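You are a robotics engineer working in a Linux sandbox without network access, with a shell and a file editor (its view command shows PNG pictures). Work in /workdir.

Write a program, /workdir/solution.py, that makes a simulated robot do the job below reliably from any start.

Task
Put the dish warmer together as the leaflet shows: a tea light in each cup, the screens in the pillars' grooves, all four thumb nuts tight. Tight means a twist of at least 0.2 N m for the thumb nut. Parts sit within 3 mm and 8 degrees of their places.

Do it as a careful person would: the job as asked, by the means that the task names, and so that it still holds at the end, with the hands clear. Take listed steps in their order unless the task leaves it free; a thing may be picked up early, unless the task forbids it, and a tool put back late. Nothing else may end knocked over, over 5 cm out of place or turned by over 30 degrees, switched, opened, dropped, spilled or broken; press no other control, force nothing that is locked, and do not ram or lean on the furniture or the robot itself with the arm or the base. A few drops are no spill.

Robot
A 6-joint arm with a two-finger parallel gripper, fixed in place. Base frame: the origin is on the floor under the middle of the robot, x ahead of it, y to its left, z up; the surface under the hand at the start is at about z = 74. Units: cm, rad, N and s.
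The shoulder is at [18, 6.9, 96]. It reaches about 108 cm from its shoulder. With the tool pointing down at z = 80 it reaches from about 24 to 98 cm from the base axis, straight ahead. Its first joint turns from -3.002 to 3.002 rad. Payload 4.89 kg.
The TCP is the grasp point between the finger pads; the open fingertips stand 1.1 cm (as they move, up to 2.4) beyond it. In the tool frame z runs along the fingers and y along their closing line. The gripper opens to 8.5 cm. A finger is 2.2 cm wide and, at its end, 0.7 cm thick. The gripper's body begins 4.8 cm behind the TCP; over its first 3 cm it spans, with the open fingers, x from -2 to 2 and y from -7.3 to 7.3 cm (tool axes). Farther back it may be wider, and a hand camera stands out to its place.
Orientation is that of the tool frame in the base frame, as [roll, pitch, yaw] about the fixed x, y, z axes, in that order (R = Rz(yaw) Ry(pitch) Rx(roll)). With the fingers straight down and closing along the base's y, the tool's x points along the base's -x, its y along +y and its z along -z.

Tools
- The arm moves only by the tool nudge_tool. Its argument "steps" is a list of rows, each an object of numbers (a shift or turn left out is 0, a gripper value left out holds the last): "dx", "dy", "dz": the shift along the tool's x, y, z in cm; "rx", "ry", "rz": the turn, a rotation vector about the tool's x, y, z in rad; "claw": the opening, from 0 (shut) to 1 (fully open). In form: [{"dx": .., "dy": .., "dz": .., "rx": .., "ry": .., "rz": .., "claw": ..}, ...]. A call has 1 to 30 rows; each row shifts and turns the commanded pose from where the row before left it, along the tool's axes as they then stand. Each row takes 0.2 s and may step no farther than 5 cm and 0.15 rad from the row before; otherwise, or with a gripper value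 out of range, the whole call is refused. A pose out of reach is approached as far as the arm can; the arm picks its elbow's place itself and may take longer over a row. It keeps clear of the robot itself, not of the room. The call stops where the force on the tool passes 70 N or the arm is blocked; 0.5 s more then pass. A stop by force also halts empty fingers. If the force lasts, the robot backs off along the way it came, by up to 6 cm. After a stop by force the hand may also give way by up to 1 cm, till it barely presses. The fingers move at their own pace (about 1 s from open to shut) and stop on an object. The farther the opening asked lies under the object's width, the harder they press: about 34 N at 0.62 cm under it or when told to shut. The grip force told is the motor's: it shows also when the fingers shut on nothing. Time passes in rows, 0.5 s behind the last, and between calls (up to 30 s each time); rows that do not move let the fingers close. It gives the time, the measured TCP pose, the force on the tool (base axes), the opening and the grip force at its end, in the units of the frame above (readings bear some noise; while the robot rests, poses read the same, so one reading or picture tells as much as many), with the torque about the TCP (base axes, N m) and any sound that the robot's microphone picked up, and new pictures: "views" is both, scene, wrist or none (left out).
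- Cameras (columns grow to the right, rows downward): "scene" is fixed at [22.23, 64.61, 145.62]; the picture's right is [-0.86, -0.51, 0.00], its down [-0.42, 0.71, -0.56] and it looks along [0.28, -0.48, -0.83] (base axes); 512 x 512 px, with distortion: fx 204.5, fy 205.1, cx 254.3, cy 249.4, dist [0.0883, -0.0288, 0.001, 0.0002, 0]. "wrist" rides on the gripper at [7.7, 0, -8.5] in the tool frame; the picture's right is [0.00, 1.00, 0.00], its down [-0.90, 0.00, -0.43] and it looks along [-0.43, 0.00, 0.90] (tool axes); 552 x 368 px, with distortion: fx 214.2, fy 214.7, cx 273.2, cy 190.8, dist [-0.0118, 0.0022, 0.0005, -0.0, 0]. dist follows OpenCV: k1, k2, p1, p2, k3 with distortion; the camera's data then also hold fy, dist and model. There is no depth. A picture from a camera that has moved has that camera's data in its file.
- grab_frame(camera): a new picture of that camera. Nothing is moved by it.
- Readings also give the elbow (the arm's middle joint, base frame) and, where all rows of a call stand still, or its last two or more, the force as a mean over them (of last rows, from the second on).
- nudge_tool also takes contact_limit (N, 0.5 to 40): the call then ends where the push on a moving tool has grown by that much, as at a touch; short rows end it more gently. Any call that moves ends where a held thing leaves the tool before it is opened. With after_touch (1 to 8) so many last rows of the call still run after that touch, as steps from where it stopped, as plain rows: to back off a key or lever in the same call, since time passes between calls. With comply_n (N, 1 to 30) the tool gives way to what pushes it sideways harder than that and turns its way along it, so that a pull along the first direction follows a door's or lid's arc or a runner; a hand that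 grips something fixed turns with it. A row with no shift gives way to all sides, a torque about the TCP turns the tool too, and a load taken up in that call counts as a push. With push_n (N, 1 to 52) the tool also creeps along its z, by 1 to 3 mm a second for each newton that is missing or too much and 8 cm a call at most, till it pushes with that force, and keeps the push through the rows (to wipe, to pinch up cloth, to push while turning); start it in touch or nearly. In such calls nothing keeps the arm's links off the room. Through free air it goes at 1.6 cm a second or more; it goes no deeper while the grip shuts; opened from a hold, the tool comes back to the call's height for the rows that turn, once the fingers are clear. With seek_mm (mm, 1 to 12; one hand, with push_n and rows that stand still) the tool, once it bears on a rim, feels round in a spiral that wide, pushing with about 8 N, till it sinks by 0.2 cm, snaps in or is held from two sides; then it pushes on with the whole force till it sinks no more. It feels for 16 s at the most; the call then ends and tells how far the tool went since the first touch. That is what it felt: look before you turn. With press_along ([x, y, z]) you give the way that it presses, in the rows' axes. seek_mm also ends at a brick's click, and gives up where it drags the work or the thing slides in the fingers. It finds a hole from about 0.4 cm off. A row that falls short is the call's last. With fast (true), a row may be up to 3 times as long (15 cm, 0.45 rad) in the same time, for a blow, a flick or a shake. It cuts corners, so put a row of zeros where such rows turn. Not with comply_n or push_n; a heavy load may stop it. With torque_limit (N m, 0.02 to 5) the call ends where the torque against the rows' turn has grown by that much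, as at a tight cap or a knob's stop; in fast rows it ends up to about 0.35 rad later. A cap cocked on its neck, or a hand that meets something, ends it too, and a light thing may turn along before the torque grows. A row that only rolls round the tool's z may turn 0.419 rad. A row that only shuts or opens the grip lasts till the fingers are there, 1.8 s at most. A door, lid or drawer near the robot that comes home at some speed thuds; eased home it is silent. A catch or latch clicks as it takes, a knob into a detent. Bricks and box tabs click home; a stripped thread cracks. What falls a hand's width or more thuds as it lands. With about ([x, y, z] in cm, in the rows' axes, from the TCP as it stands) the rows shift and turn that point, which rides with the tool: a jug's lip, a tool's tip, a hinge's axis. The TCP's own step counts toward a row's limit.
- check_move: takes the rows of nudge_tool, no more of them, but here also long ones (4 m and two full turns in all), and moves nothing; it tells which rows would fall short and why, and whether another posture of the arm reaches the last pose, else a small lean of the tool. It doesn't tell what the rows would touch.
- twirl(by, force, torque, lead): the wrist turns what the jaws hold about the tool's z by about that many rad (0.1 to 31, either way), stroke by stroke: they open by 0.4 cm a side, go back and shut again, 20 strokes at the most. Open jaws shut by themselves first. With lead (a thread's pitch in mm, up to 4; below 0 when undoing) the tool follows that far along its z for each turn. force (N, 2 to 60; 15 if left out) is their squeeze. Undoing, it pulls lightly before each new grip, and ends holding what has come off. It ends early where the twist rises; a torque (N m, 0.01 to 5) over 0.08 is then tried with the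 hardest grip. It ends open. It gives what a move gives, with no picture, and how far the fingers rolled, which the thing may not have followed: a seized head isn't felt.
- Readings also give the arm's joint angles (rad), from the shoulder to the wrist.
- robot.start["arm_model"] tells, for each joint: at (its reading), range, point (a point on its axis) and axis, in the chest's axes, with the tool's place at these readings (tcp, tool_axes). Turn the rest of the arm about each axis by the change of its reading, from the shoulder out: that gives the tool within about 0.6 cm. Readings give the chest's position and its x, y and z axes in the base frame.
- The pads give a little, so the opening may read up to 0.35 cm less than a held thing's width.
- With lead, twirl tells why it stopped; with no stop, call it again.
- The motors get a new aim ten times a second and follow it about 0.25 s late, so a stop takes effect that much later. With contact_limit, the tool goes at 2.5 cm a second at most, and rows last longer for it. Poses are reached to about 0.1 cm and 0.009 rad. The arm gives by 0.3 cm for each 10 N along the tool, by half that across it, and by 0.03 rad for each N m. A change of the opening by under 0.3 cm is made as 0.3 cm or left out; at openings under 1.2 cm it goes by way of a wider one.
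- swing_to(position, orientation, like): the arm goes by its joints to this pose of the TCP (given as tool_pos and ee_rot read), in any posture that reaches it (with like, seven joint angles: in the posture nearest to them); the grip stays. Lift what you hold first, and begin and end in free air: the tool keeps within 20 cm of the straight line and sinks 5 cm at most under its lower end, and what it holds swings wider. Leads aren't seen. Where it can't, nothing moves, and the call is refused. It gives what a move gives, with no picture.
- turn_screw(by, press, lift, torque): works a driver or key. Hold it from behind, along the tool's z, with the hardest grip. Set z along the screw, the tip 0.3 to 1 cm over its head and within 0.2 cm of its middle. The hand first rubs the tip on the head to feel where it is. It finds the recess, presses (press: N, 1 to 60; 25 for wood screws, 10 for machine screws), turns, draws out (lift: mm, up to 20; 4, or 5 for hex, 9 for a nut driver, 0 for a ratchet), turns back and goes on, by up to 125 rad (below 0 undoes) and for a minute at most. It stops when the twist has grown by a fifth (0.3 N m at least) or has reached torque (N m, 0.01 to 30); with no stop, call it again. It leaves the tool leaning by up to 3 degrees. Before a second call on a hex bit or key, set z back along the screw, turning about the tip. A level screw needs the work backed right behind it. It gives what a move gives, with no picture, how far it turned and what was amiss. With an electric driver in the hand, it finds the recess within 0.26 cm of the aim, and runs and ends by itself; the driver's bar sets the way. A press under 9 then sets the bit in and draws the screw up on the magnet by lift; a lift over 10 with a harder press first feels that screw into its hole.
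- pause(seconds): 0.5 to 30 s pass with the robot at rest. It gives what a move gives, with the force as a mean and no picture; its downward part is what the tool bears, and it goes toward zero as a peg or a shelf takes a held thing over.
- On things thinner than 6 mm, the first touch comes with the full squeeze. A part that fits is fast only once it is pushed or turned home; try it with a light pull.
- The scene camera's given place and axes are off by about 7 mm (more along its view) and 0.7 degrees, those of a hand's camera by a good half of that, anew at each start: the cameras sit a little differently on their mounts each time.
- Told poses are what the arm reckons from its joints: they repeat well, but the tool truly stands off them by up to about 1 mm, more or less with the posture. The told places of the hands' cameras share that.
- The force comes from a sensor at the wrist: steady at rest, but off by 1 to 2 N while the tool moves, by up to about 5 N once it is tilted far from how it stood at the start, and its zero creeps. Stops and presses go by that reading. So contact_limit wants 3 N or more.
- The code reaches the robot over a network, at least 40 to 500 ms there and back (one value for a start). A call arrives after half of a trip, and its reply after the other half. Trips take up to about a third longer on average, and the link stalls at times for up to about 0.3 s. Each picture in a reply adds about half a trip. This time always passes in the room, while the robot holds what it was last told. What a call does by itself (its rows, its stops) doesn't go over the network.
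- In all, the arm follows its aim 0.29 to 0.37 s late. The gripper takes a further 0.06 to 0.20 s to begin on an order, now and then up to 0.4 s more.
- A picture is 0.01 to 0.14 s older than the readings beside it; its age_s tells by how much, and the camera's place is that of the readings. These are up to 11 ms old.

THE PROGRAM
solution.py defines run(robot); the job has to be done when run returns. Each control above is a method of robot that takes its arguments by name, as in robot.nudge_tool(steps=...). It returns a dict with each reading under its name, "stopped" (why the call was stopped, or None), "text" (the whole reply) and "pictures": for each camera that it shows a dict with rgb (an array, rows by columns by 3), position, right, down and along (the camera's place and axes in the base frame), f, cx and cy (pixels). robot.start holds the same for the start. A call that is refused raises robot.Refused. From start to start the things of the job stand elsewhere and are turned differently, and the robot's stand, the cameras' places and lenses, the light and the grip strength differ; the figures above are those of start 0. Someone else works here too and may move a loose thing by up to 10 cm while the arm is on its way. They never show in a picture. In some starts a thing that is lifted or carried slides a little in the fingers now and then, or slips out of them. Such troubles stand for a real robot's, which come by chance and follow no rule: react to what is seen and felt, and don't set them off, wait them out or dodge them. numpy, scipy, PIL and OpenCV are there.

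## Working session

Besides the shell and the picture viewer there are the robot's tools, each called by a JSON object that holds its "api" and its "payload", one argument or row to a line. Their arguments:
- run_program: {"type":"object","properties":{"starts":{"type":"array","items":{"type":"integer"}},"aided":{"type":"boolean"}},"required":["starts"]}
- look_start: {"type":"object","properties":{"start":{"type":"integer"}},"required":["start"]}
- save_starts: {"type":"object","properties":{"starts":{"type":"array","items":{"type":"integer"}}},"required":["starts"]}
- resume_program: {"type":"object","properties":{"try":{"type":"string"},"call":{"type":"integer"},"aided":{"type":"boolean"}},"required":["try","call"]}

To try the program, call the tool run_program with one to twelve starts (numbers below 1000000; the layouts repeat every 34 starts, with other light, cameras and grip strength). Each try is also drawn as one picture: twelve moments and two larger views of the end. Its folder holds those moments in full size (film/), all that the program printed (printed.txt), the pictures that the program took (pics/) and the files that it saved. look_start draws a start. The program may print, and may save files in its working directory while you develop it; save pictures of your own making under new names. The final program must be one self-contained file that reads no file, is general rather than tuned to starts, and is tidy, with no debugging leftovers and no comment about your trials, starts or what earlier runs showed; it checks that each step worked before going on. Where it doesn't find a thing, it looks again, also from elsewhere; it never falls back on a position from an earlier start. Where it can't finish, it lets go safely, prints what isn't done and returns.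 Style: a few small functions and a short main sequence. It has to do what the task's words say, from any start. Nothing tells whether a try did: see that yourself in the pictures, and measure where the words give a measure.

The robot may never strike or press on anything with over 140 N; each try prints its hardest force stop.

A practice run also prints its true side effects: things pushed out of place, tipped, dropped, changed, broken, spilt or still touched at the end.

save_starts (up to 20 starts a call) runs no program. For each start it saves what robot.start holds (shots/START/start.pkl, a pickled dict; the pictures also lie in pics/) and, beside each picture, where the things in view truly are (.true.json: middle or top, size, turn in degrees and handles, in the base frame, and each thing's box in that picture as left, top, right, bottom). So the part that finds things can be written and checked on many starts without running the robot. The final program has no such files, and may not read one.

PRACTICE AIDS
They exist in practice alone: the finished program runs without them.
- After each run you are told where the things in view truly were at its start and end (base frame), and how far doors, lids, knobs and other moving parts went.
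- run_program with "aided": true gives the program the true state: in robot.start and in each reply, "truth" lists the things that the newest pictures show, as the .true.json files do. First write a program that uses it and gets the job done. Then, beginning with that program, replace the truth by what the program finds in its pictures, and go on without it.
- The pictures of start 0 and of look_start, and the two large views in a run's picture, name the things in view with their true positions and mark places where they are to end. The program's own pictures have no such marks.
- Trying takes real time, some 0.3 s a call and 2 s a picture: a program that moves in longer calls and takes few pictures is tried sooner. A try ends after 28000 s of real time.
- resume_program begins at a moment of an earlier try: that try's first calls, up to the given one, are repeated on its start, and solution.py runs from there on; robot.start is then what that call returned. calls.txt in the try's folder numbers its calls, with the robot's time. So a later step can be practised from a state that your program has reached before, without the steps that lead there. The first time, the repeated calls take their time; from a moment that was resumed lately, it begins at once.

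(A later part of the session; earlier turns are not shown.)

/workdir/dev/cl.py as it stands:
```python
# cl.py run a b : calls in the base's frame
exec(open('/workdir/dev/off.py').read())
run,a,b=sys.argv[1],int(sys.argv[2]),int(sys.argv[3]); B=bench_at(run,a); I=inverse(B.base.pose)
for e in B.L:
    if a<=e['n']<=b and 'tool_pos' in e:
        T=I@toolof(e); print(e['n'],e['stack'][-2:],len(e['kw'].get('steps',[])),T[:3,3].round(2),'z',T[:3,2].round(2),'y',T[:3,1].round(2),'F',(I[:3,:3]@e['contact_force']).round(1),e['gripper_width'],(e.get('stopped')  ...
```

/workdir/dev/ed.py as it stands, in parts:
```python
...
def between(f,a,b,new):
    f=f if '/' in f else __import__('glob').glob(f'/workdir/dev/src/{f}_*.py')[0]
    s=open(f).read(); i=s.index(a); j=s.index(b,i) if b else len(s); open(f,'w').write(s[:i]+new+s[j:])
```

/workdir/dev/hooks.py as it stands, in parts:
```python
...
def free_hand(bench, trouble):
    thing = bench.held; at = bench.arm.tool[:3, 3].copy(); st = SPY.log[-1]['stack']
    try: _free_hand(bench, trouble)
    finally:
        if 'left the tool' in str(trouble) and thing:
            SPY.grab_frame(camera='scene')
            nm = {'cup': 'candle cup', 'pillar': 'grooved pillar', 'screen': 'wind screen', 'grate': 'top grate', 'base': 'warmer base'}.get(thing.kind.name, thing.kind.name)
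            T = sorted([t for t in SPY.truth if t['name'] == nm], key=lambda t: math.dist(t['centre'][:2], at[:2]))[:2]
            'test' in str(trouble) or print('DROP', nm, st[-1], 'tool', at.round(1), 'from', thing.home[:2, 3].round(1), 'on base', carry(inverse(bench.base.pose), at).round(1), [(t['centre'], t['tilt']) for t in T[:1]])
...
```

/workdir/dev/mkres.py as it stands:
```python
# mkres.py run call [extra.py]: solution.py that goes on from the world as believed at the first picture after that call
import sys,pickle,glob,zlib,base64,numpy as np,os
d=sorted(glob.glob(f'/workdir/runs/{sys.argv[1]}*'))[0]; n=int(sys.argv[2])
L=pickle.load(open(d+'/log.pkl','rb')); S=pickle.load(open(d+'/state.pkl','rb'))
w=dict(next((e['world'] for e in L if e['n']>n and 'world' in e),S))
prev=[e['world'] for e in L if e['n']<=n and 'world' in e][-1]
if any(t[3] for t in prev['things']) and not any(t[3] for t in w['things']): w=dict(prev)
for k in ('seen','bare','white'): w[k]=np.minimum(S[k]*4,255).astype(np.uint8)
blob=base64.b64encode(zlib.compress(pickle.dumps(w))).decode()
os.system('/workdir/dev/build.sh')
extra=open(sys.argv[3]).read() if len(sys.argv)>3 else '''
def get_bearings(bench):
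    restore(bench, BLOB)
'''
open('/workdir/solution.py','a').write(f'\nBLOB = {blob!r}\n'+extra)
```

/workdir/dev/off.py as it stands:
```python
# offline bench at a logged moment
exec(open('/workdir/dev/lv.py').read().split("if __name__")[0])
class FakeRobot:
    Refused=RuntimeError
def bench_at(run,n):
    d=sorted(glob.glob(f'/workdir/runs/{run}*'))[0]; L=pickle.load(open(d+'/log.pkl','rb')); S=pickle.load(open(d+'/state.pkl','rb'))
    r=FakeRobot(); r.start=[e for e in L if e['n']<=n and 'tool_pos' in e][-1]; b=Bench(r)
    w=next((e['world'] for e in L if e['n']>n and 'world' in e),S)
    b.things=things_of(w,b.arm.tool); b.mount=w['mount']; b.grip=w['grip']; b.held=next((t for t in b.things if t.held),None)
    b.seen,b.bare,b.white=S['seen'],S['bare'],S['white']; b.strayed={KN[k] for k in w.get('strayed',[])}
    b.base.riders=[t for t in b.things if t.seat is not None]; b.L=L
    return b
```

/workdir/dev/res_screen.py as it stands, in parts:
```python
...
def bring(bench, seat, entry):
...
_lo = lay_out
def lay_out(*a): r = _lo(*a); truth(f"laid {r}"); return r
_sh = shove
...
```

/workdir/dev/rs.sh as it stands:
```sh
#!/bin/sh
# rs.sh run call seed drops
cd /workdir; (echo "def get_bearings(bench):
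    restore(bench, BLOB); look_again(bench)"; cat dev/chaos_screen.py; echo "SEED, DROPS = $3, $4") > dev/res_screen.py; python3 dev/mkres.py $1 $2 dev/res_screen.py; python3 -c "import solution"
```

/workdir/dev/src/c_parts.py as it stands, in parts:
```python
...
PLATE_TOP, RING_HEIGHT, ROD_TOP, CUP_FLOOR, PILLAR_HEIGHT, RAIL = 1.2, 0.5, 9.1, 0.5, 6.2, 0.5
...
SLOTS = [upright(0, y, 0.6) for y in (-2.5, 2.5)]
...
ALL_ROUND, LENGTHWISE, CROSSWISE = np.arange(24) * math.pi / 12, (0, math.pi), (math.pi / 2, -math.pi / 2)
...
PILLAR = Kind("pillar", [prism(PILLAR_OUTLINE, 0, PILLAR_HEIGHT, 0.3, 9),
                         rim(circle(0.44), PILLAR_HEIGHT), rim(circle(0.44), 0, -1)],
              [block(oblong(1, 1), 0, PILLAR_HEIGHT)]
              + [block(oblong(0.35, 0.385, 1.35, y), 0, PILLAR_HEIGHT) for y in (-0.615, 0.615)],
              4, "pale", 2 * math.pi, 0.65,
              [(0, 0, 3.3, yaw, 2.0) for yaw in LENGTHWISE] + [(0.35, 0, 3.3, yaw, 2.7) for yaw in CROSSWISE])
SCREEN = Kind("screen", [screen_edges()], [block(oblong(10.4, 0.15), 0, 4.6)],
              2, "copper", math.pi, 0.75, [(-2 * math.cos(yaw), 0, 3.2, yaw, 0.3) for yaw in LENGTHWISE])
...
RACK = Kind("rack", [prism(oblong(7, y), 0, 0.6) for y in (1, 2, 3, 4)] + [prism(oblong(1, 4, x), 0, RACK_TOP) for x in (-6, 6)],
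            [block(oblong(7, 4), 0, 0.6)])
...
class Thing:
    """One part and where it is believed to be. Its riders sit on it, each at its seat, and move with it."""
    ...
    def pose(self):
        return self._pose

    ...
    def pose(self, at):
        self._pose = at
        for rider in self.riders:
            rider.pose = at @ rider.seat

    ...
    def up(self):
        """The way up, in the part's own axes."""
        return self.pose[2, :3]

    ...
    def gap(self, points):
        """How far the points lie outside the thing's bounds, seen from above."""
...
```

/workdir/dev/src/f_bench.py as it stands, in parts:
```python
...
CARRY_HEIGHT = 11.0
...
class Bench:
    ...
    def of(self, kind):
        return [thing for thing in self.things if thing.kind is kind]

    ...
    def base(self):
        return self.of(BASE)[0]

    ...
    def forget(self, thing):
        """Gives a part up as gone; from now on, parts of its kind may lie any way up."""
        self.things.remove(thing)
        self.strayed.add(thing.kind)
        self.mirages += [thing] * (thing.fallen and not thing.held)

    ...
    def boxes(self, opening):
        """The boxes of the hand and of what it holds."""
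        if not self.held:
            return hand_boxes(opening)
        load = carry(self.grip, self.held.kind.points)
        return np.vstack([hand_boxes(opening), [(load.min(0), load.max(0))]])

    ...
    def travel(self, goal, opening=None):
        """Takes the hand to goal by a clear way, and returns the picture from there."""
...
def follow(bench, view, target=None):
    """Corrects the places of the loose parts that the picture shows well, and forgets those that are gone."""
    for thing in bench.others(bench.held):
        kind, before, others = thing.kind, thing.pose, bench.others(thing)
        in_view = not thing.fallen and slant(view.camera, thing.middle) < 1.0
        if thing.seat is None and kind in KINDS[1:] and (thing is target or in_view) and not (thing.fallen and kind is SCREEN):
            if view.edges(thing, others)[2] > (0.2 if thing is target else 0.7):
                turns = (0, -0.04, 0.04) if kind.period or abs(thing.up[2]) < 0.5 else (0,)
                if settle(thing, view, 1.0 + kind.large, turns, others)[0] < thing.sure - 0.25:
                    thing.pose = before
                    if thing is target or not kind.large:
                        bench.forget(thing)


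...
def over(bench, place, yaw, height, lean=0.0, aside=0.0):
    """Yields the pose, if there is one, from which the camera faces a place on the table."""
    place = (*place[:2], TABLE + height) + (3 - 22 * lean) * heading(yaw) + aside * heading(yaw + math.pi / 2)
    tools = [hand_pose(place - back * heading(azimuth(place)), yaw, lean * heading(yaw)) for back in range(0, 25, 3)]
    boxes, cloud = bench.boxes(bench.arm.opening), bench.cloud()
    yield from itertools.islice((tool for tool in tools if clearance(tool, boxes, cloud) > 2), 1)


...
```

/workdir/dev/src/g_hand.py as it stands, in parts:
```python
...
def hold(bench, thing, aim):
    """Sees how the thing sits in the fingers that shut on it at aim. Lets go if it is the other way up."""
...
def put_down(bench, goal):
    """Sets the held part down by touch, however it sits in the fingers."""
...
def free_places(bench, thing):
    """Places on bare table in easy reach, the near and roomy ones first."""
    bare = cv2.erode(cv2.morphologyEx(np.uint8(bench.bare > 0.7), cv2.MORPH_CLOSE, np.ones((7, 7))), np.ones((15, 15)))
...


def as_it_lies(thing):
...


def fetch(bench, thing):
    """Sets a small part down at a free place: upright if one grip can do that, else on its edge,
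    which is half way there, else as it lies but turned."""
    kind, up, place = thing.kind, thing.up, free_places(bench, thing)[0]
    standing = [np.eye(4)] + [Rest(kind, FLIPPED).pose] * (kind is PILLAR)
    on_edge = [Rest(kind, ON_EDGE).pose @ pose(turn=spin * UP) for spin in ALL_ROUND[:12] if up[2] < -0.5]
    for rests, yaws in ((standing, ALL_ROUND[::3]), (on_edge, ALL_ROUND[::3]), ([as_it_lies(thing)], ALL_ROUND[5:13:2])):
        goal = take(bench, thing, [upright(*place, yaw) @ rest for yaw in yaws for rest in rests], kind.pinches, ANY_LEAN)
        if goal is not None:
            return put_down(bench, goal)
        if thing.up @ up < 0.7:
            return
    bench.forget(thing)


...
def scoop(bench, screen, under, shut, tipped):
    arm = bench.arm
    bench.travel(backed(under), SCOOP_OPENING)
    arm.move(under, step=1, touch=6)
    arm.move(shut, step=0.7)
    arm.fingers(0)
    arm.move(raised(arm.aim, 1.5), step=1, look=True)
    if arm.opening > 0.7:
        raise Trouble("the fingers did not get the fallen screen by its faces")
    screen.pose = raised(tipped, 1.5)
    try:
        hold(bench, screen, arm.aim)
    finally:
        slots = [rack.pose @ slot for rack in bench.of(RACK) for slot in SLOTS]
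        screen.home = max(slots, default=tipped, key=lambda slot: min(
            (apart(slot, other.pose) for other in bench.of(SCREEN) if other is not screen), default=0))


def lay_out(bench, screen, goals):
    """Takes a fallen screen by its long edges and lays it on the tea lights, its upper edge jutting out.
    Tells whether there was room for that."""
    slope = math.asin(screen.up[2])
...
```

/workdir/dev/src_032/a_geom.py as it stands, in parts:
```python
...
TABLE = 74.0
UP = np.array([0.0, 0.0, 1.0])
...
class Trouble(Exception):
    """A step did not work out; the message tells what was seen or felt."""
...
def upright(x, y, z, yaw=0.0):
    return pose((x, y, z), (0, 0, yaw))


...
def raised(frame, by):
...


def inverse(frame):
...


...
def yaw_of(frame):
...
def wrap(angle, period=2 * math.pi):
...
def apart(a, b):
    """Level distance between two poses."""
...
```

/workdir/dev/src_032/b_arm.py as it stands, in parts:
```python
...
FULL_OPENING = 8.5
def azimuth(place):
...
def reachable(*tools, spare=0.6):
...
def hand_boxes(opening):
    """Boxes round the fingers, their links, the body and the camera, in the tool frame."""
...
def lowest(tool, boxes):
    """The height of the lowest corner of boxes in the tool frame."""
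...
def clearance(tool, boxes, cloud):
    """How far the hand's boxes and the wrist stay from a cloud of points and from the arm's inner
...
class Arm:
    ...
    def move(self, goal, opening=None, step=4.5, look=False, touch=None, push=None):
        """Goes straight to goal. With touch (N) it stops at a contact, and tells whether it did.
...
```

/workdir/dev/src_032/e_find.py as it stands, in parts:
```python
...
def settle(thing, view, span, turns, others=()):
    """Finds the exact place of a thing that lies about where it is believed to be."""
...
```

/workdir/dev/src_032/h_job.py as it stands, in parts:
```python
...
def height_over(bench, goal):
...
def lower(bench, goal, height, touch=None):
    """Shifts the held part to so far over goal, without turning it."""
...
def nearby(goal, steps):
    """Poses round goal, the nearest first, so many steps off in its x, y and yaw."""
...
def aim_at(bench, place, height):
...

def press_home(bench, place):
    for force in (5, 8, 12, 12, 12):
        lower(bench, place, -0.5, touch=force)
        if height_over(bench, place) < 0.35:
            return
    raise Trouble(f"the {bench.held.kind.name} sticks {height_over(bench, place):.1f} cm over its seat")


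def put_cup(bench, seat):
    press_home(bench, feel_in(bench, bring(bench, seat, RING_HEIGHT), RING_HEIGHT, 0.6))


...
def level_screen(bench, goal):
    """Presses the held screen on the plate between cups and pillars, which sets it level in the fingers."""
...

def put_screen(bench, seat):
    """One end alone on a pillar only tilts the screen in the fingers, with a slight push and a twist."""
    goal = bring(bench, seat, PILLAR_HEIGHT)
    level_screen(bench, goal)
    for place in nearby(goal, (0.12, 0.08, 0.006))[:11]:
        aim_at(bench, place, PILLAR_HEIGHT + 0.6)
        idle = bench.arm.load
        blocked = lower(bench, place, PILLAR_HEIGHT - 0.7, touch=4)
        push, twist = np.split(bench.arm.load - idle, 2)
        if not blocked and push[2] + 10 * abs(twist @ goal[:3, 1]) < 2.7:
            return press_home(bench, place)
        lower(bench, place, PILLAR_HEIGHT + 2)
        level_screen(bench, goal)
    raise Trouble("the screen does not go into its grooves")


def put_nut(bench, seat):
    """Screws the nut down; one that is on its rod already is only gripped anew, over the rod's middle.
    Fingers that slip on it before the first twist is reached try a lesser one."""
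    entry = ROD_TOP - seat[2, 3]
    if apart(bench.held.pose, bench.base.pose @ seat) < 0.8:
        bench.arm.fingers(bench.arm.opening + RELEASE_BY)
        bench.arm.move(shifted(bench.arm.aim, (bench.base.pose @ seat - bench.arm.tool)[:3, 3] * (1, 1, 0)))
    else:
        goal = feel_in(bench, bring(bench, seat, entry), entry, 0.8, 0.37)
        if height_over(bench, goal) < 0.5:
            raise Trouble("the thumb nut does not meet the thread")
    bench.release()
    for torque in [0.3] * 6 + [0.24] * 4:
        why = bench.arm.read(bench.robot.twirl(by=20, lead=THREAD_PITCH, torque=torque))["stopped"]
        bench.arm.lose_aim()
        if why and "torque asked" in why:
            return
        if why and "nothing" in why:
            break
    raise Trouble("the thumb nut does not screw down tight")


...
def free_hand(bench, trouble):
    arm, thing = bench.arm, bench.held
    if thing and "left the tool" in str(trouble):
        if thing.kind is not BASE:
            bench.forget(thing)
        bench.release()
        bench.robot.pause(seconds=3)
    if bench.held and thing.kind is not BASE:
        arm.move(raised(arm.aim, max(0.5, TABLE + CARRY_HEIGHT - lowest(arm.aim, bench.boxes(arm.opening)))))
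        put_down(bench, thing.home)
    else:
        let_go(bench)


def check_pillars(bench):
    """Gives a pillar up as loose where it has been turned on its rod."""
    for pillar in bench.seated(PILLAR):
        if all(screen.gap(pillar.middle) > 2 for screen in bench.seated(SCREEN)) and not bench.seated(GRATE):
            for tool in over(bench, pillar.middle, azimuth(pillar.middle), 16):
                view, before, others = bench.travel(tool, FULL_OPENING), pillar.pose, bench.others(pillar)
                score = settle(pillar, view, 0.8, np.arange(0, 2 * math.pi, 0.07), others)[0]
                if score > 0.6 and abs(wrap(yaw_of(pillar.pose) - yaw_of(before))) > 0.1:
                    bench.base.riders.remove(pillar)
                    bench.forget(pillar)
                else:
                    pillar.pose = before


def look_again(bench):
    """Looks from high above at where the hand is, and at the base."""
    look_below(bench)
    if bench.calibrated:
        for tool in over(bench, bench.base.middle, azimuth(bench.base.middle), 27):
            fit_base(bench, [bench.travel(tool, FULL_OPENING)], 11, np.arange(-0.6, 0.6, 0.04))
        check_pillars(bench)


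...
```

View /workdir/dev/out/a.jpg

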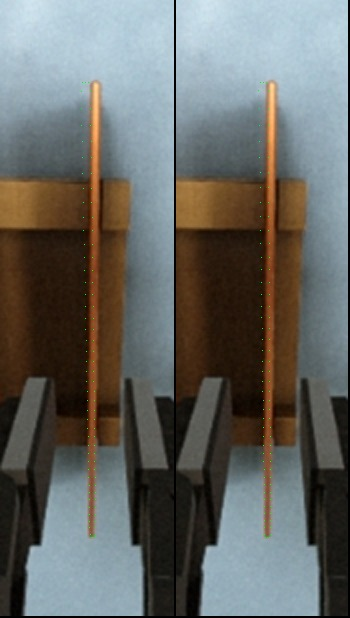

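```bash
cd /workdir; cat > /tmp/e4.py <<'EOF'
import sys; sys.path.insert(0,'dev'); from ed import *
sub('f','''                turns = (0, -0.04, 0.04) if kind.period or abs(thing.up[2]) < 0.5 else (0,)
''','''                turns = np.linspace(-0.04, 0.04, 9 if kind is SCREEN else 3) if kind.period or abs(thing.up[2]) < 0.5 else (0,)
''')
between('h','def press_home','def put_cup','''def sinks_home(bench, place):
    for force in (5, 8, 12, 12, 12):
        lower(bench, place, -0.5, touch=force)
        if height_over(bench, place) < 0.35:
            return True
    return False


def press_home(bench, place):
    if not sinks_home(bench, place):
        raise Trouble(f"the {bench.held.kind.name} sticks {height_over(bench, place):.1f} cm over its seat")


''')
between('h','def put_screen','def put_nut','''def put_screen(bench, seat):
    """One end alone on a pillar only tilts the screen in the fingers, with a slight push and a twist."""
    for _ in range(2):
        goal = bring(bench, seat, PILLAR_HEIGHT)
        for place in nearby(goal, (0.12, 0.08, 0.006))[:11]:
            level_screen(bench, goal)
            aim_at(bench, place, PILLAR_HEIGHT + 0.6)
            idle = bench.arm.load
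            blocked = lower(bench, place, PILLAR_HEIGHT - 0.7, touch=4)
            push, twist = np.split(bench.arm.load - idle, 2)
            if not blocked and push[2] + 10 * abs(twist @ goal[:3, 1]) < 2.7 and sinks_home(bench, place):
                return
            lower(bench, place, 2 * PILLAR_HEIGHT + 1.3 - height_over(bench, goal))
        level_screen(bench, goal)
    raise Trouble("the screen does not go into its grooves")


''')
EOF
python3 /tmp/e4.py; python3 dev/cl.py 034 84 93 | cut -c1-200; dev/rs.sh 033_start4 251 0 0
```

```text
84 ['put_screen', 'aim_at'] 1 [-1.98 -5.44 13.52] z [-0. -0. -1.] y [ 0.  1. -0.] F [ 0.1  0.5 -0.3] 0.27 
85 ['lower', 'lower'] 1 [-1.95 -5.43 13.47] z [-0. -0. -1.] y [ 0.  1. -0.] F [-0.6  0.1  0.4] 0.27 
86 ['lower', 'lower'] 2 [-2.06 -5.42 12.29] z [ 0. -0. -1.] y [ 0.  1. -0.] F [-0.3 -0.1  1.3] 0.27 
87 ['lower', 'lower'] 7 [-1.99 -5.46  9.02] z [-0. -0. -1.] y [ 0.  1. -0.] F [-0.4 -0.1  0.6] 0.27 stopped in row 5: the force on the tool 
88 ['lower', 'lower'] 3 [-2.   -5.46  9.02] z [-0. -0. -1.] y [ 0.  1. -0.] F [-0.6  0.5  0.8] 0.27 stopped in row 2: the force on the tool 
89 ['lower', 'lower'] 3 [-2.02 -5.48  8.93] z [ 0. -0. -1.] y [ 0.  1. -0.] F [-0.2  0.4 -0.1] 0.27 stopped in row 2: the force on the tool 
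90 ['lower', 'lower'] 3 [-2.02 -5.51  8.9 ] z [ 0. -0. -1.] y [ 0.  1. -0.] F [0.  0.4 1. ] 0.27 stopped in row 2: the force on the tool 
91 ['lower', 'lower'] 3 [-2.03 -5.5   8.9 ] z [ 0. -0. -1.] y [ 0.  1. -0.] F [-0.5  0.2  1.3] 0.27 stopped in row 2: the force on the tool 
92 ['free_hand', 'free_hand'] 2 [-2.02 -5.48 16.55] z [ 0. -0. -1.] y [ 0.  1. -0.] F [-0.3  0.7 -0.7] 0.27 
93 ['free_hand', 'put_down'] 12 [21.85 -1.82 16.58] z [ 0.01 -0.   -1.  ] y [ 1.   -0.    0.01] F [-0.2 -0.1 -0.6] 0.27 
```

{"api": "resume_program", "payload": {
  "try": "033_start4",
  "call": 251,
  "aided": true
}}

```text
start 4: the program ran to its end; ended at 1216 s after 349 calls; force stops 0; side effects: dw screen0 is still touched; picture: runs/035_start4/film.png
truly, at the start (base frame, cm): warmer base middle [78.9, -34.9, 78.5], turned 48.0 degrees; candle cup middle [67.1, -53.3, 74.7], turned 18.0 degrees; tea light middle [85.7, -47.7, 74.9], turned -139.0 degrees; candle cup middle [47.2, -29.0, 74.7], turned -20.0 degrees; tea light middle [57.1, -67.0, 74.9], turned -157.0 degrees; candle cup middle [72.3, -65.4, 74.7], turned -77.0 degrees; tea light middle [55.2, -49.3, 74.9], turned -120.0 degrees; grooved pillar middle [53.9, -39.9, 77.1], turned -170.0 degrees; grooved pillar middle [63.1, -23.6, 77.1], turned -146.0 degrees; grooved pillar middle [61.3, -58.9, 77.1], turned -125.0 degrees; grooved pillar middle [50.9, -53.1, 77.1], turned 9.0 degrees; wind screen middle [94.0, -17.7, 76.9], turned -45.0 degrees; wind screen middle [90.5, -21.2, 76.9], turned -45.0 degrees; top grate middle [111.6, -6.3, 75.1], turned -160.0 degrees; thumb nut middle [61.1, -30.2, 74.7], turned -149.0 degrees; thumb nut middle [52.7, -63.2, 74.7], turned -155.0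 degrees
truly, at the end (base frame, cm): warmer base middle [78.2, -34.5, 78.5], turned 49.0 degrees; candle cup middle [78.1, -34.5, 75.9], turned 109.0 degrees; tea light middle [82.7, -29.5, 76.6], turned 4.0 degrees; candle cup middle [73.7, -39.6, 75.9], turned -107.0 degrees; tea light middle [78.1, -34.4, 76.6], turned -109.0 degrees; candle cup middle [82.7, -29.5, 75.9], turned 4.0 degrees; tea light middle [73.7, -39.7, 76.6], turned -159.0 degrees; grooved pillar middle [89.7, -29.8, 78.3], turned -130.0 degrees; grooved pillar middle [81.3, -22.2, 78.3], turned -176.0 degrees; grooved pillar middle [74.9, -46.5, 78.3], turned 47.0 degrees; grooved pillar middle [66.8, -39.2, 78.3], turned 44.0 degrees; wind screen middle [75.5, -31.9, 95.0], turned 48.0 degrees; wind screen middle [82.3, -38.2, 77.5], turned 49.0 degrees; top grate middle [111.6, -6.3, 75.1], turned -160.0 degrees; thumb nut middle [61.1, -30.2, 74.7], turned -149.0 degrees; thumb nut middle [51.0, -35.4, 74.7], turned -123.0 degrees
[15] lift_off pillar [ 81.4 -22.3  78.3] up [0. 0. 1.]
[48] measured (array([12.15,  0.3 ,  2.6 ]), array([-0.01,  0.76,  0.65]))
[51] measured (array([12.24,  0.3 ,  2.69]), array([-0.02,  0.78,  0.63]))
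[51] scoop
[337] Trouble: the screen does not go into its grooves.
[338] Trouble: there is no clear way for the hand.
[339] Trouble: there is no clear way for the hand.
[340] Trouble: there is no clear way for the hand.
[341] Trouble: there is no clear way for the hand.
[342] Trouble: there is no clear way for the hand.
[343] Trouble: there is no clear way for the hand.
[344] Trouble: there is no clear way for the hand.
[345] Trouble: there is no clear way for the hand.
[346] Trouble: there is no clear way for the hand.
[347] Trouble: there is no clear way for the hand.
[348] Trouble: there is no clear way for the hand.
[349] Not in place: 1 x grate, 1 x screen, 4 x thumb nut
cpu 42 seated 11
```

```bash
cd /workdir; python3 dev/lv.py 035 4 0.75 3-32 52-56; sed -n '1,/^\[48\]/p' runs/035_start4/lines.txt | cut -c1-150;  python3 dev/cl.py 035 12 30 | cut -c1-170; python3 dev/cl.py 035 335 340 | cut -c1-170
```

```text
[2]     base [ 0.   -0.06] -0.0003 [0.6 1. ]
[9]     base [0.01 0.06] -0.0006 [0.55 0.43]
[9]   seat pillar False [-0.36  0.26  0.24] [0.01  0.006 0.011] 0.25
[10]     base [-0.01  0.01] 0.0001 [0.57 0.43]
[10]   seat pillar False [-0.05 -0.06  0.  ] [-0.001 -0.01  -0.177] 0.29
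[11]     base [0.01 0.02] -0.0013 [0.58 0.43]
[11]   seat pillar False [-0.3   0.08  0.1 ] [ 0.001 -0.035  0.056] 0.23
[12]     base [-0.01 -0.01] -0.0002 [0.56 0.43]
[12]   seat pillar False [-0.09  0.37 -0.05] [-0.006  0.023  0.049] 0.28
[14]     base [-0.    0.01] 0.0006 [0.58 0.42]
[14]   seat pillar False [-0.15 -0.13 -0.11] [-0.002  0.009 -0.147] 0.26
[15] lift_off pillar [ 81.4 -22.3  78.3] up [0. 0. 1.]
[32]     held [ 0.04 -0.    0.01] [-0.     0.001 -0.   ] [0.8  0.78] at [-0.04  0.05  5.77]
[32]     base [ 0.01 -0.01] 0.0011 [0.73 0.66]
[33]     held [-0.   -0.01  0.  ] [-0.     0.001 -0.001] [0.76 0.78] at [-0.04  0.03  5.77]
[33]     base [-0.  0.] -0.0004 [0.52 0.55]
[36]     lower pillar 7.1 -> 7.1 False [-0.9, 0.8, -1.0] [0.1, 0.09, 0.02]
[37]     lower pillar -0.5 -> 0.58 True [0.4, 0.5, 1.0] [-0.06, 0.08, 0.0]
[38]     lower pillar -0.5 -> 0.46 True [0.6, 1.3, 0.7] [0.03, 0.04, -0.01]
[39]     lower pillar -0.5 -> 0.37 True [0.5, 1.4, 0.2] [0.11, 0.02, 0.0]
[40]     lower pillar -0.5 -> -0.05 True [0.4, 0.2, -0.1] [0.1, -0.04, 0.01]
[43]     base [ 0. -0.] 0.0002 [0.52 0.48]
[43]   seat pillar True [-0.13 -0.01  0.08] [ 0.009  0.013 -0.049] 0.78
[48] measured (array([12.15,  0.3 ,  2.6 ]), array([-0.01,  0.76,  0.65]))
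12 ['fell_into_seat', 'check_seat'] 9 [ 9.14  5.82 14.01] z [ 0. -0. -1.] y [-0.18 -0.98  0.  ] F [-0.3 -0.3 -0.1] 8.53 
13 ['fell_into_seat', 'check_seat'] 30 [12.46  6.77 14.01] z [-0.  0. -1.] y [-0.59  0.81  0.  ] F [ 0.1 -0.3  0. ] 8.53 
14 ['fell_into_seat', 'check_seat'] 3 [12.61  6.8  14.02] z [-0. -0. -1.] y [-0.69  0.73  0.  ] F [-0.1 -0.5 -0.1] 8.53 
15 ['fell_into_seat', 'look_down_on'] 28 [ 4.41  1.7  16.1 ] z [ 0. -0. -1.] y [ 0.48 -0.87  0.  ] F [0.1 0.3 0. ] 8.53 
16 ['lift_off', 'lift_off'] 18 [11.64  5.54 13.88] z [-0.  0. -1.] y [ 0.5   0.87 -0.  ] F [-0.5 -0.   0. ] 3.75 
17 ['lift_off', 'lift_off'] 5 [11.64  5.56  6.82] z [-0.  0. -1.] y [ 0.5   0.87 -0.  ] F [ 0.1 -1.1  0.6] 3.75 
18 ['lift_off', 'shut_on'] 2 [11.63  5.55  6.84] z [-0.  0. -1.] y [ 0.5   0.87 -0.  ] F [-0.3 -1.   0.6] 2.01 
19 ['lift_off', 'put_down'] 3 [11.61  5.57 16.59] z [-0.  0. -1.] y [ 0.5   0.87 -0.  ] F [-0.1  0.2 -1.1] 2.01 
20 ['lift_off', 'put_down'] 12 [11.41 30.57 16.54] z [ 0.  0. -1.] y [-0.87  0.5  -0.  ] F [-0.  -0.4 -0.7] 2.01 
21 ['lift_off', 'put_down'] 4 [11.41 30.63 11.56] z [-0.   -0.01 -1.  ] y [-0.87  0.5  -0.  ] F [-0.2 -0.1 -0.2] 2.01 
22 ['lift_off', 'put_down'] 7 [11.48 30.54  5.66] z [ 0.   -0.01 -1.  ] y [-0.87  0.5  -0.  ] F [ 0.2 -0.4  0.4] 2.01 stopped in row 7: the force on the tool 
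23 ['put_down', 'let_go'] 2 [11.48 30.54  5.67] z [ 0.   -0.01 -1.  ] y [-0.87  0.5  -0.  ] F [-0.  -0.4  0.3] 3.16 
24 ['put_down', 'let_go'] 6 [11.39 30.6  12.67] z [ 0.   -0.01 -1.  ] y [-0.87  0.5  -0.  ] F [-0.2 -0.3 -0.4] 3.16 
25 ['lift_off', 'look_below'] 4 [12.9  33.16 19.99] z [-0.  0. -1.] y [-0.87  0.5   0.  ] F [-0.2 -0.1  0.1] 8.53 
26 ['take_one', 'take'] 4 [11.36 30.49 12.69] z [-0.  0. -1.] y [-0.87  0.49  0.  ] F [0.  0.  0.1] 3.72 
27 ['take_one', 'take'] 1 [11.36 30.49 12.69] z [-0.  0. -1.] y [-0.87  0.5   0.  ] F [ 0.1 -0.2  0. ] 3.72 
28 ['take_one', 'take'] 5 [11.35 30.52  5.75] z [-0.  0. -1.] y [-0.87  0.5   0.  ] F [-0.4 -0.6  0. ] 3.72 
29 ['take', 'shut_on'] 2 [11.35 30.51  5.76] z [-0.  0. -1.] y [-0.87  0.5   0.  ] F [-0.4 -0.5  0.2] 2.01 
30 ['bring', 'bring'] 2 [11.39 30.53  8.72] z [-0.  0. -1.] y [-0.87  0.5   0.  ] F [-0.  -0.3 -1. ] 2.01 
335 ['lower', 'lower'] 1 [-1.74  3.76 14.33] z [-0.1  -0.02 -0.99] y [ 0.01  1.   -0.02] F [-0.5 -0.7 -1.3] 0.28 
336 ['lower', 'lower'] 11 [-1.59  3.69  6.11] z [-0.11 -0.03 -0.99] y [ 0.01  1.   -0.03] F [-0.1 -0.1 -0.6] 0.28 stopped in row 10: the force on the tool
337 ['put_screen', 'level_screen'] 6 [-1.68  3.74 13.09] z [-0.1  -0.02 -0.99] y [ 0.01  1.   -0.03] F [-0.  -0.7 -1.6] 0.28 
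338 ['free_hand', 'free_hand'] 2 [-1.69  3.78 18.1 ] z [-0.1  -0.02 -0.99] y [ 0.01  1.   -0.03] F [-0.3  0.  -1.6] 0.28 
339 ['free_hand', 'free_hand'] 1 [-1.7   3.73 18.58] z [-0.1  -0.02 -0.99] y [ 0.01  1.   -0.03] F [-0.1 -0.5 -1.7] 0.28 
340 ['free_hand', 'free_hand'] 1 [-1.7   3.75 19.11] z [-0.1  -0.02 -0.99] y [ 0.01  1.   -0.03] F [ 0.1 -0.3 -1.4] 0.28 
```

View /workdir/dev/out/a.jpg

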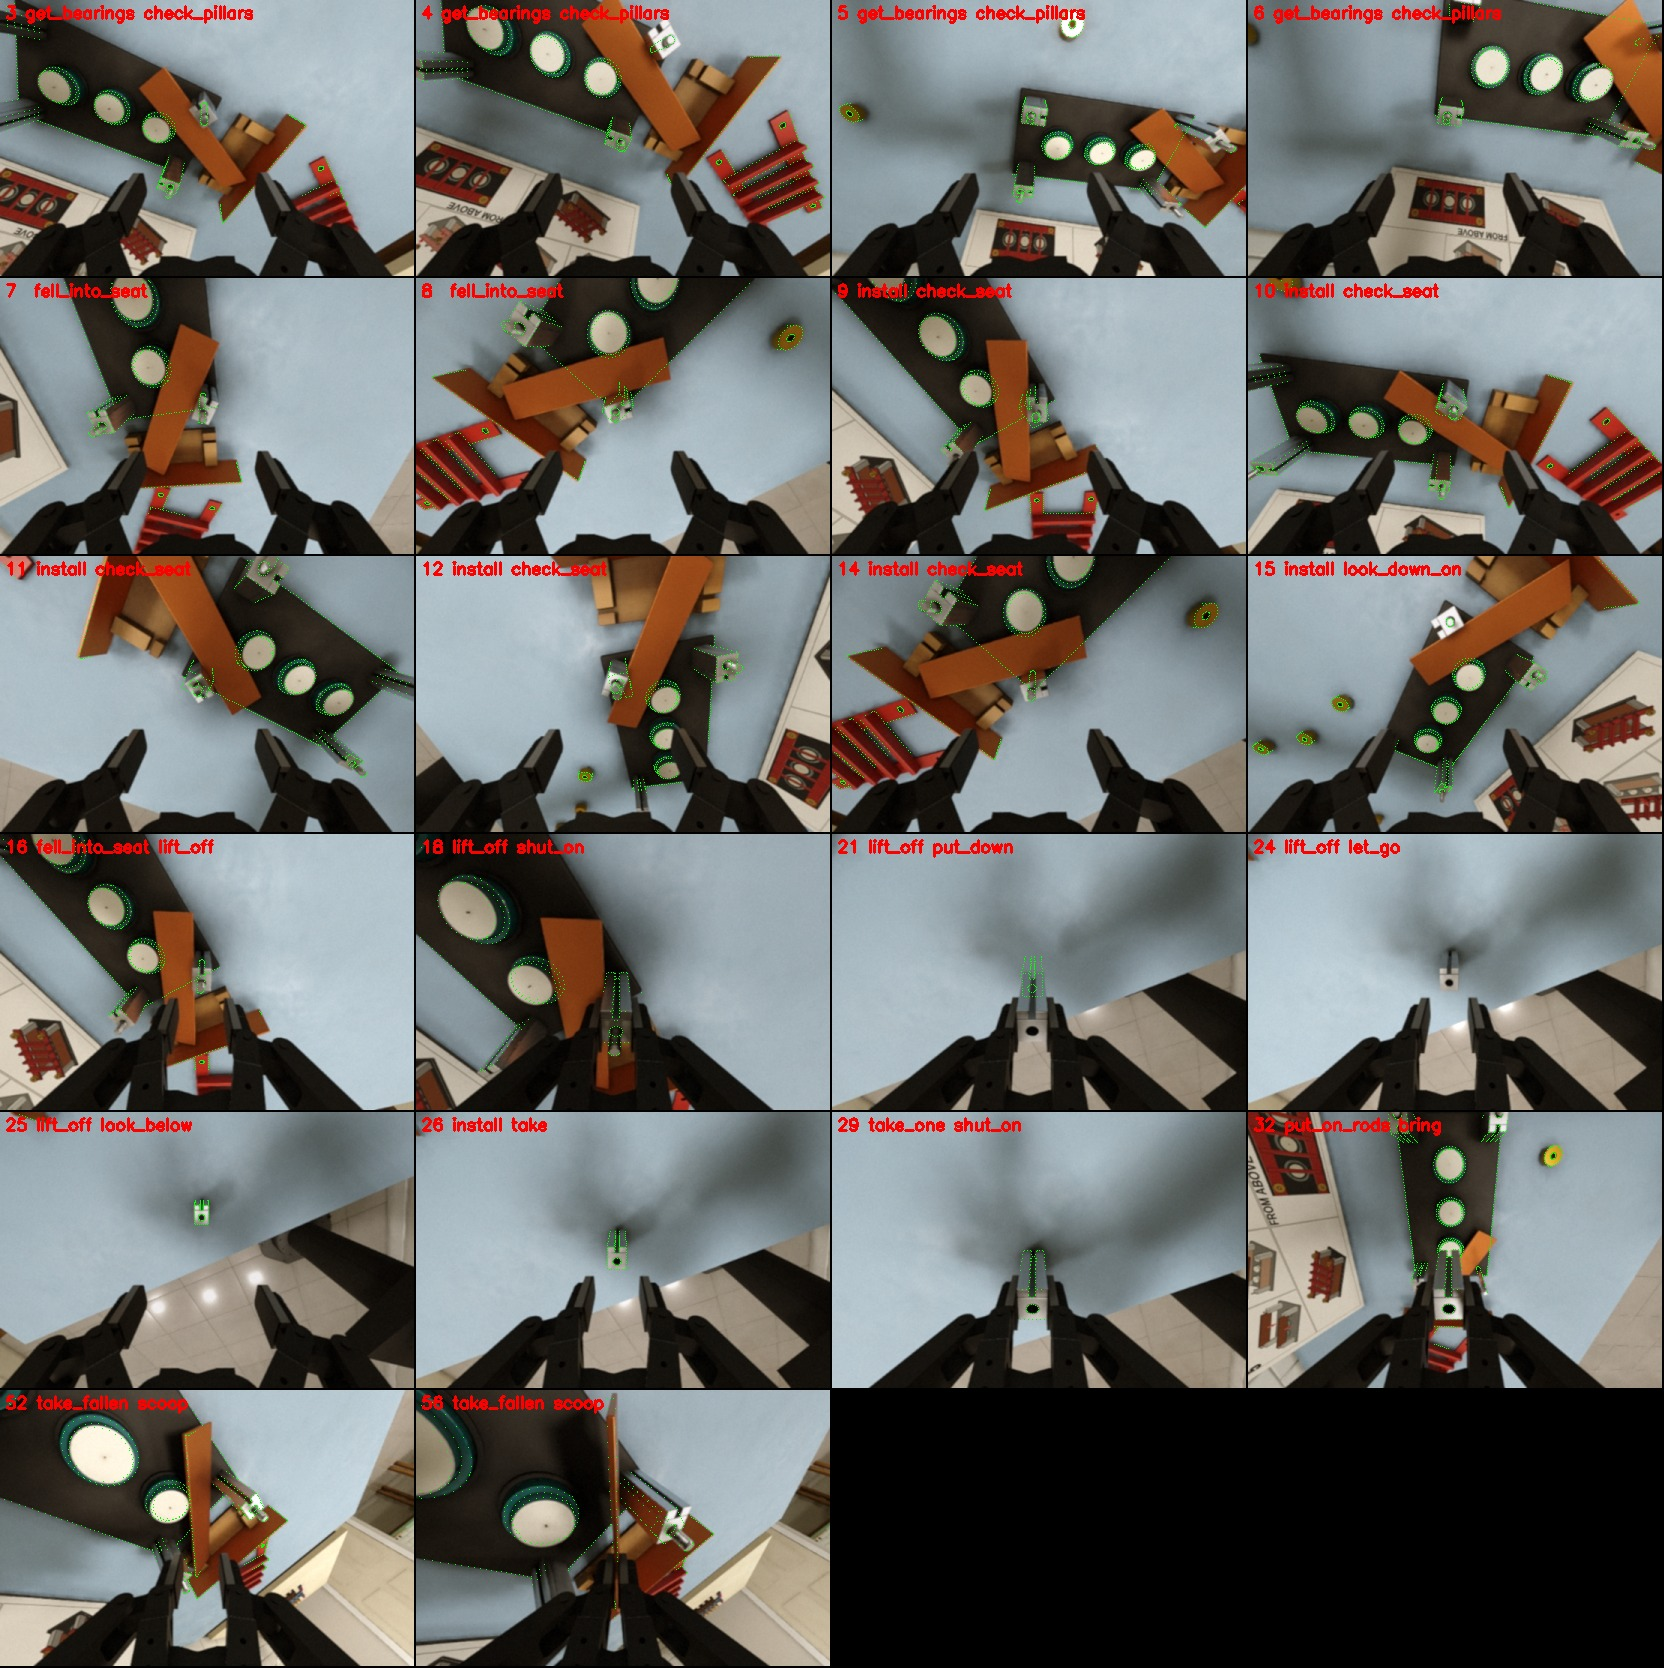

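```bash
cd /workdir; cat > /tmp/e5.py <<'EOF'
import sys; sys.path.insert(0,'dev'); from ed import *
between('h','def check_pillars','def look_again','')
between('h','def put_screen','def put_nut','''def pillars_straight(bench):
    """Gives each pillar up as loose that has been turned on its rod, and tells whether none has."""
    seated = bench.seated(PILLAR)
    for pillar in seated:
        if all(screen.gap(pillar.middle) > 2 for screen in bench.seated(SCREEN)):
            for tool in over(bench, pillar.middle, azimuth(pillar.middle), 19 if bench.held else 16):
                view, before, others = bench.travel(tool, None if bench.held else FULL_OPENING), pillar.pose, bench.others(pillar)
                score = settle(pillar, view, 0.8, np.arange(0, 2 * math.pi, 0.07), others)[0]
                if score > 0.6 and abs(wrap(yaw_of(pillar.pose) - yaw_of(before))) > 0.1:
                    bench.base.riders.remove(pillar)
                    bench.forget(pillar)
                else:
                    pillar.pose = before
    return bench.seated(PILLAR) == seated


def put_screen(bench, seat):
    """One end alone on a pillar only tilts the screen in the fingers, with a slight push and a twist."""
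    if SCREEN in bench.strayed and not pillars_straight(bench):
        raise Trouble("a pillar has been turned")
    goal = bring(bench, seat, PILLAR_HEIGHT)
    level_screen(bench, goal)
    for place in nearby(goal, (0.12, 0.08, 0.006))[:11]:
        aim_at(bench, place, PILLAR_HEIGHT + 0.6)
        idle = bench.arm.load
        blocked = lower(bench, place, PILLAR_HEIGHT - 0.7, touch=4)
        push, twist = np.split(bench.arm.load - idle, 2)
        if not blocked and push[2] + 10 * abs(twist @ goal[:3, 1]) < 2.7 and sinks_home(bench, place):
            return
        lower(bench, place, 2 * PILLAR_HEIGHT + 1.3 - height_over(bench, goal))
        level_screen(bench, goal)
    raise Trouble("the screen does not go into its grooves")


''')
sub('h','        check_pillars(bench)\n','        pillars_straight(bench)\n')
sub('h','''        arm.move(raised(arm.aim, max(0.5, TABLE + CARRY_HEIGHT - lowest(arm.aim, bench.boxes(arm.opening)))))
        put_down(bench, thing.home)
''','''        put_back(bench)
''')
sub('h','''    arm, thing = bench.arm, bench.held
    if thing and "left the tool"''','''    thing = bench.held
    if thing and "left the tool"''')
sub('g','''def fetch(bench, thing):''','''def put_back(bench):
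    """Sets the held part down at its home or, if the hand has no room or reach for that, at a free place."""
    arm, thing, cloud = bench.arm, bench.held, bench.cloud()
    arm.move(raised(arm.aim, max(0.5, TABLE + CARRY_HEIGHT - lowest(arm.aim, bench.boxes(arm.opening)))))
    places = [thing.home] + [upright(*place, yaw) @ as_it_lies(Thing(thing.kind, thing.home))
                             for place in free_places(bench, thing)[:1] for yaw in ALL_ROUND]
    put_down(bench, max(places, key=lambda place: all(
        clearance(raised(place @ inverse(bench.grip), z), hand_boxes(arm.opening), cloud) > 0 for z in (0, CARRY_HEIGHT))))


def fetch(bench, thing):''')
between('g','''    try:
        hold(bench, screen, arm.aim)''','''def lay_out''','''    try:
        hold(bench, screen, arm.aim)
    finally:
        slots = [rack.pose @ slot @ pose(turn=yaw * UP) for rack in bench.of(RACK) for slot in SLOTS for yaw in LENGTHWISE]
        slots = [slot for slot in slots if reachable(slot @ inverse(bench.grip))
                 and all(apart(slot, other.pose) > 2 for other in bench.of(SCREEN) if other is not screen)]
        screen.home = slots[0] if slots else upright(*free_places(bench, screen)[0], yaw_of(tipped))


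''')
EOF
python3 /tmp/e5.py; dev/rs.sh 033_start4 251 0 0
```

```text
(no output)
```

{"api": "resume_program", "payload": {
  "try": "033_start4",
  "call": 251,
  "aided": true
}}

```text
start 4: the program ran to its end; ended at 1077 s after 242 calls; force stops 0; side effects: none; picture: runs/036_start4/film.png
truly, at the start (base frame, cm): warmer base middle [78.9, -34.9, 78.5], turned 48.0 degrees; candle cup middle [67.1, -53.3, 74.7], turned 18.0 degrees; tea light middle [85.7, -47.7, 74.9], turned -139.0 degrees; candle cup middle [47.2, -29.0, 74.7], turned -20.0 degrees; tea light middle [57.1, -67.0, 74.9], turned -157.0 degrees; candle cup middle [72.3, -65.4, 74.7], turned -77.0 degrees; tea light middle [55.2, -49.3, 74.9], turned -120.0 degrees; grooved pillar middle [53.9, -39.9, 77.1], turned -170.0 degrees; grooved pillar middle [63.1, -23.6, 77.1], turned -146.0 degrees; grooved pillar middle [61.3, -58.9, 77.1], turned -125.0 degrees; grooved pillar middle [50.9, -53.1, 77.1], turned 9.0 degrees; wind screen middle [94.0, -17.7, 76.9], turned -45.0 degrees; wind screen middle [90.5, -21.2, 76.9], turned -45.0 degrees; top grate middle [111.6, -6.3, 75.1], turned -160.0 degrees; thumb nut middle [61.1, -30.2, 74.7], turned -149.0 degrees; thumb nut middle [52.7, -63.2, 74.7], turned -155.0 degrees
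truly, at the end (base frame, cm): warmer base middle [78.2, -34.5, 78.5], turned 49.0 degrees; candle cup middle [78.1, -34.5, 75.9], turned 109.0 degrees; tea light middle [82.7, -29.6, 76.6], turned 4.0 degrees; candle cup middle [73.7, -39.6, 75.9], turned -107.0 degrees; tea light middle [78.1, -34.4, 76.6], turned -109.0 degrees; candle cup middle [82.7, -29.5, 75.9], turned 4.0 degrees; tea light middle [73.7, -39.7, 76.6], turned -159.0 degrees; grooved pillar middle [89.6, -29.7, 78.3], turned -133.0 degrees; grooved pillar middle [81.4, -22.4, 78.3], turned -133.0 degrees; grooved pillar middle [75.0, -46.5, 78.3], turned 44.0 degrees; grooved pillar middle [66.7, -39.2, 78.3], turned 49.0 degrees; wind screen middle [74.1, -30.7, 77.5], turned 49.0 degrees; wind screen middle [82.4, -38.1, 77.5], turned 49.0 degrees; top grate middle [111.6, -6.3, 75.1], turned -160.0 degrees; thumb nut middle [61.1, -30.2, 74.7], turned -149.0 degrees; thumb nut middle [51.0, -35.4, 74.7], turned -123.0 degrees
[15] lift_off pillar [ 81.4 -22.3  78.3] up [0. 0. 1.]
[51] measured (array([12.1 ,  0.22,  2.5 ]), array([-0.01,  0.79,  0.61]))
[54] measured (array([12.19,  0.22,  2.59]), array([-0.02,  0.8 ,  0.6 ]))
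[54] scoop
[171] Trouble: a pillar has been turned.
[191] lift_off pillar [ 81.3 -22.3  78.3] up [0. 0. 1.]
[242] Not in place: 1 x grate, 4 x thumb nut
cpu 38 seated 12
```

```bash
cd /workdir; ls runs/036_start4; dev/rs.sh 033_start6 281 0 0
```

```text
calls.txt
film
film.png
lines.txt
log.pkl
pics
printed.txt
solution.py
state.pkl
```

{"api": "resume_program", "payload": {
  "try": "033_start6",
  "call": 281,
  "aided": true
}}

```text
start 6: the program ran to its end; ended at 1059 s after 127 calls; force stops 0; side effects: none; picture: runs/037_start6/film.png
truly, at the start (base frame, cm): warmer base middle [70.6, -30.3, 78.5], turned -134.0 degrees; candle cup middle [60.2, -19.4, 74.7], turned -129.0 degrees; tea light middle [88.3, -30.9, 74.9], turned -30.0 degrees; candle cup middle [48.1, -51.4, 74.7], turned -146.0 degrees; tea light middle [31.3, -35.7, 74.9], turned 65.0 degrees; candle cup middle [44.2, -39.4, 74.7], turned -47.0 degrees; tea light middle [56.7, -46.6, 74.9], turned -173.0 degrees; grooved pillar middle [62.2, -57.2, 77.1], turned 94.0 degrees; grooved pillar middle [75.0, -46.3, 77.1], turned 105.0 degrees; grooved pillar middle [53.8, -22.9, 77.1], turned 76.0 degrees; grooved pillar middle [39.8, -52.8, 77.1], turned -126.0 degrees; wind screen middle [90.5, -14.1, 76.9], turned -45.0 degrees; wind screen middle [87.0, -17.6, 76.9], turned -45.0 degrees; top grate middle [107.7, -6.7, 75.1], turned 43.0 degrees; thumb nut middle [68.3, -14.5, 74.7], turned -32.0 degrees; thumb nut middle [57.7, -70.5, 74.7], turned -38.0 degrees
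truly, at the end (base frame, cm): warmer base middle [70.6, -30.3, 78.5], turned -134.0 degrees; candle cup middle [70.6, -30.3, 75.9], turned -113.0 degrees; tea light middle [75.2, -25.2, 76.6], turned 67.0 degrees; candle cup middle [75.2, -25.4, 75.9], turned -54.0 degrees; tea light middle [65.9, -35.1, 76.6], turned 3.0 degrees; candle cup middle [65.8, -35.2, 75.9], turned -166.0 degrees; tea light middle [70.5, -30.4, 76.6], turned -128.0 degrees; grooved pillar middle [59.0, -34.5, 78.3], turned 42.0 degrees; grooved pillar middle [66.8, -42.2, 78.3], turned 41.0 degrees; grooved pillar middle [74.3, -18.5, 78.3], turned -133.0 degrees; grooved pillar middle [82.3, -26.2, 78.3], turned -131.0 degrees; wind screen middle [66.7, -26.5, 77.5], turned -134.0 degrees; wind screen middle [74.6, -34.2, 77.5], turned 46.0 degrees; top grate middle [107.7, -6.7, 75.1], turned 43.0 degrees; thumb nut middle [68.3, -14.5, 74.7], turned -32.0 degrees; thumb nut middle [57.7, -70.5, 74.7], turned -38.0 degrees
[7] measured (array([23.31, -3.04,  2.03]), array([-0.01,  1.  ,  0.02]))
[18] laid True [([2.5, 1.0, 3.6], 90, 0), ([0.0, -5.5, 3.5], 0, 0)]
[21] measured (array([2.51, 0.9 , 3.61]), array([-0.  ,  1.  ,  0.04]))
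[21] scoop
[26] Trouble: the screen does not show in the fingers.
[40] Trouble: the screen is not where it was seen.
[52] measured (array([2.36, 0.08, 3.64]), array([-0.  ,  0.99,  0.12]))
[55] measured (array([2.46, 0.04, 3.63]), array([-0.  ,  1.  ,  0.04]))
[55] scoop
[60] Trouble: the screen does not show in the fingers.
[74] Trouble: the screen is not where it was seen.
[86] measured (array([ 2.21, -3.15,  2.73]), array([-0.01,  0.76,  0.65]))
[89] measured (array([ 2.32, -3.14,  2.8 ]), array([0.  , 0.75, 0.66]))
[89] scoop
[127] Not in place: 1 x grate, 4 x thumb nut
cpu 73 seated 12
```

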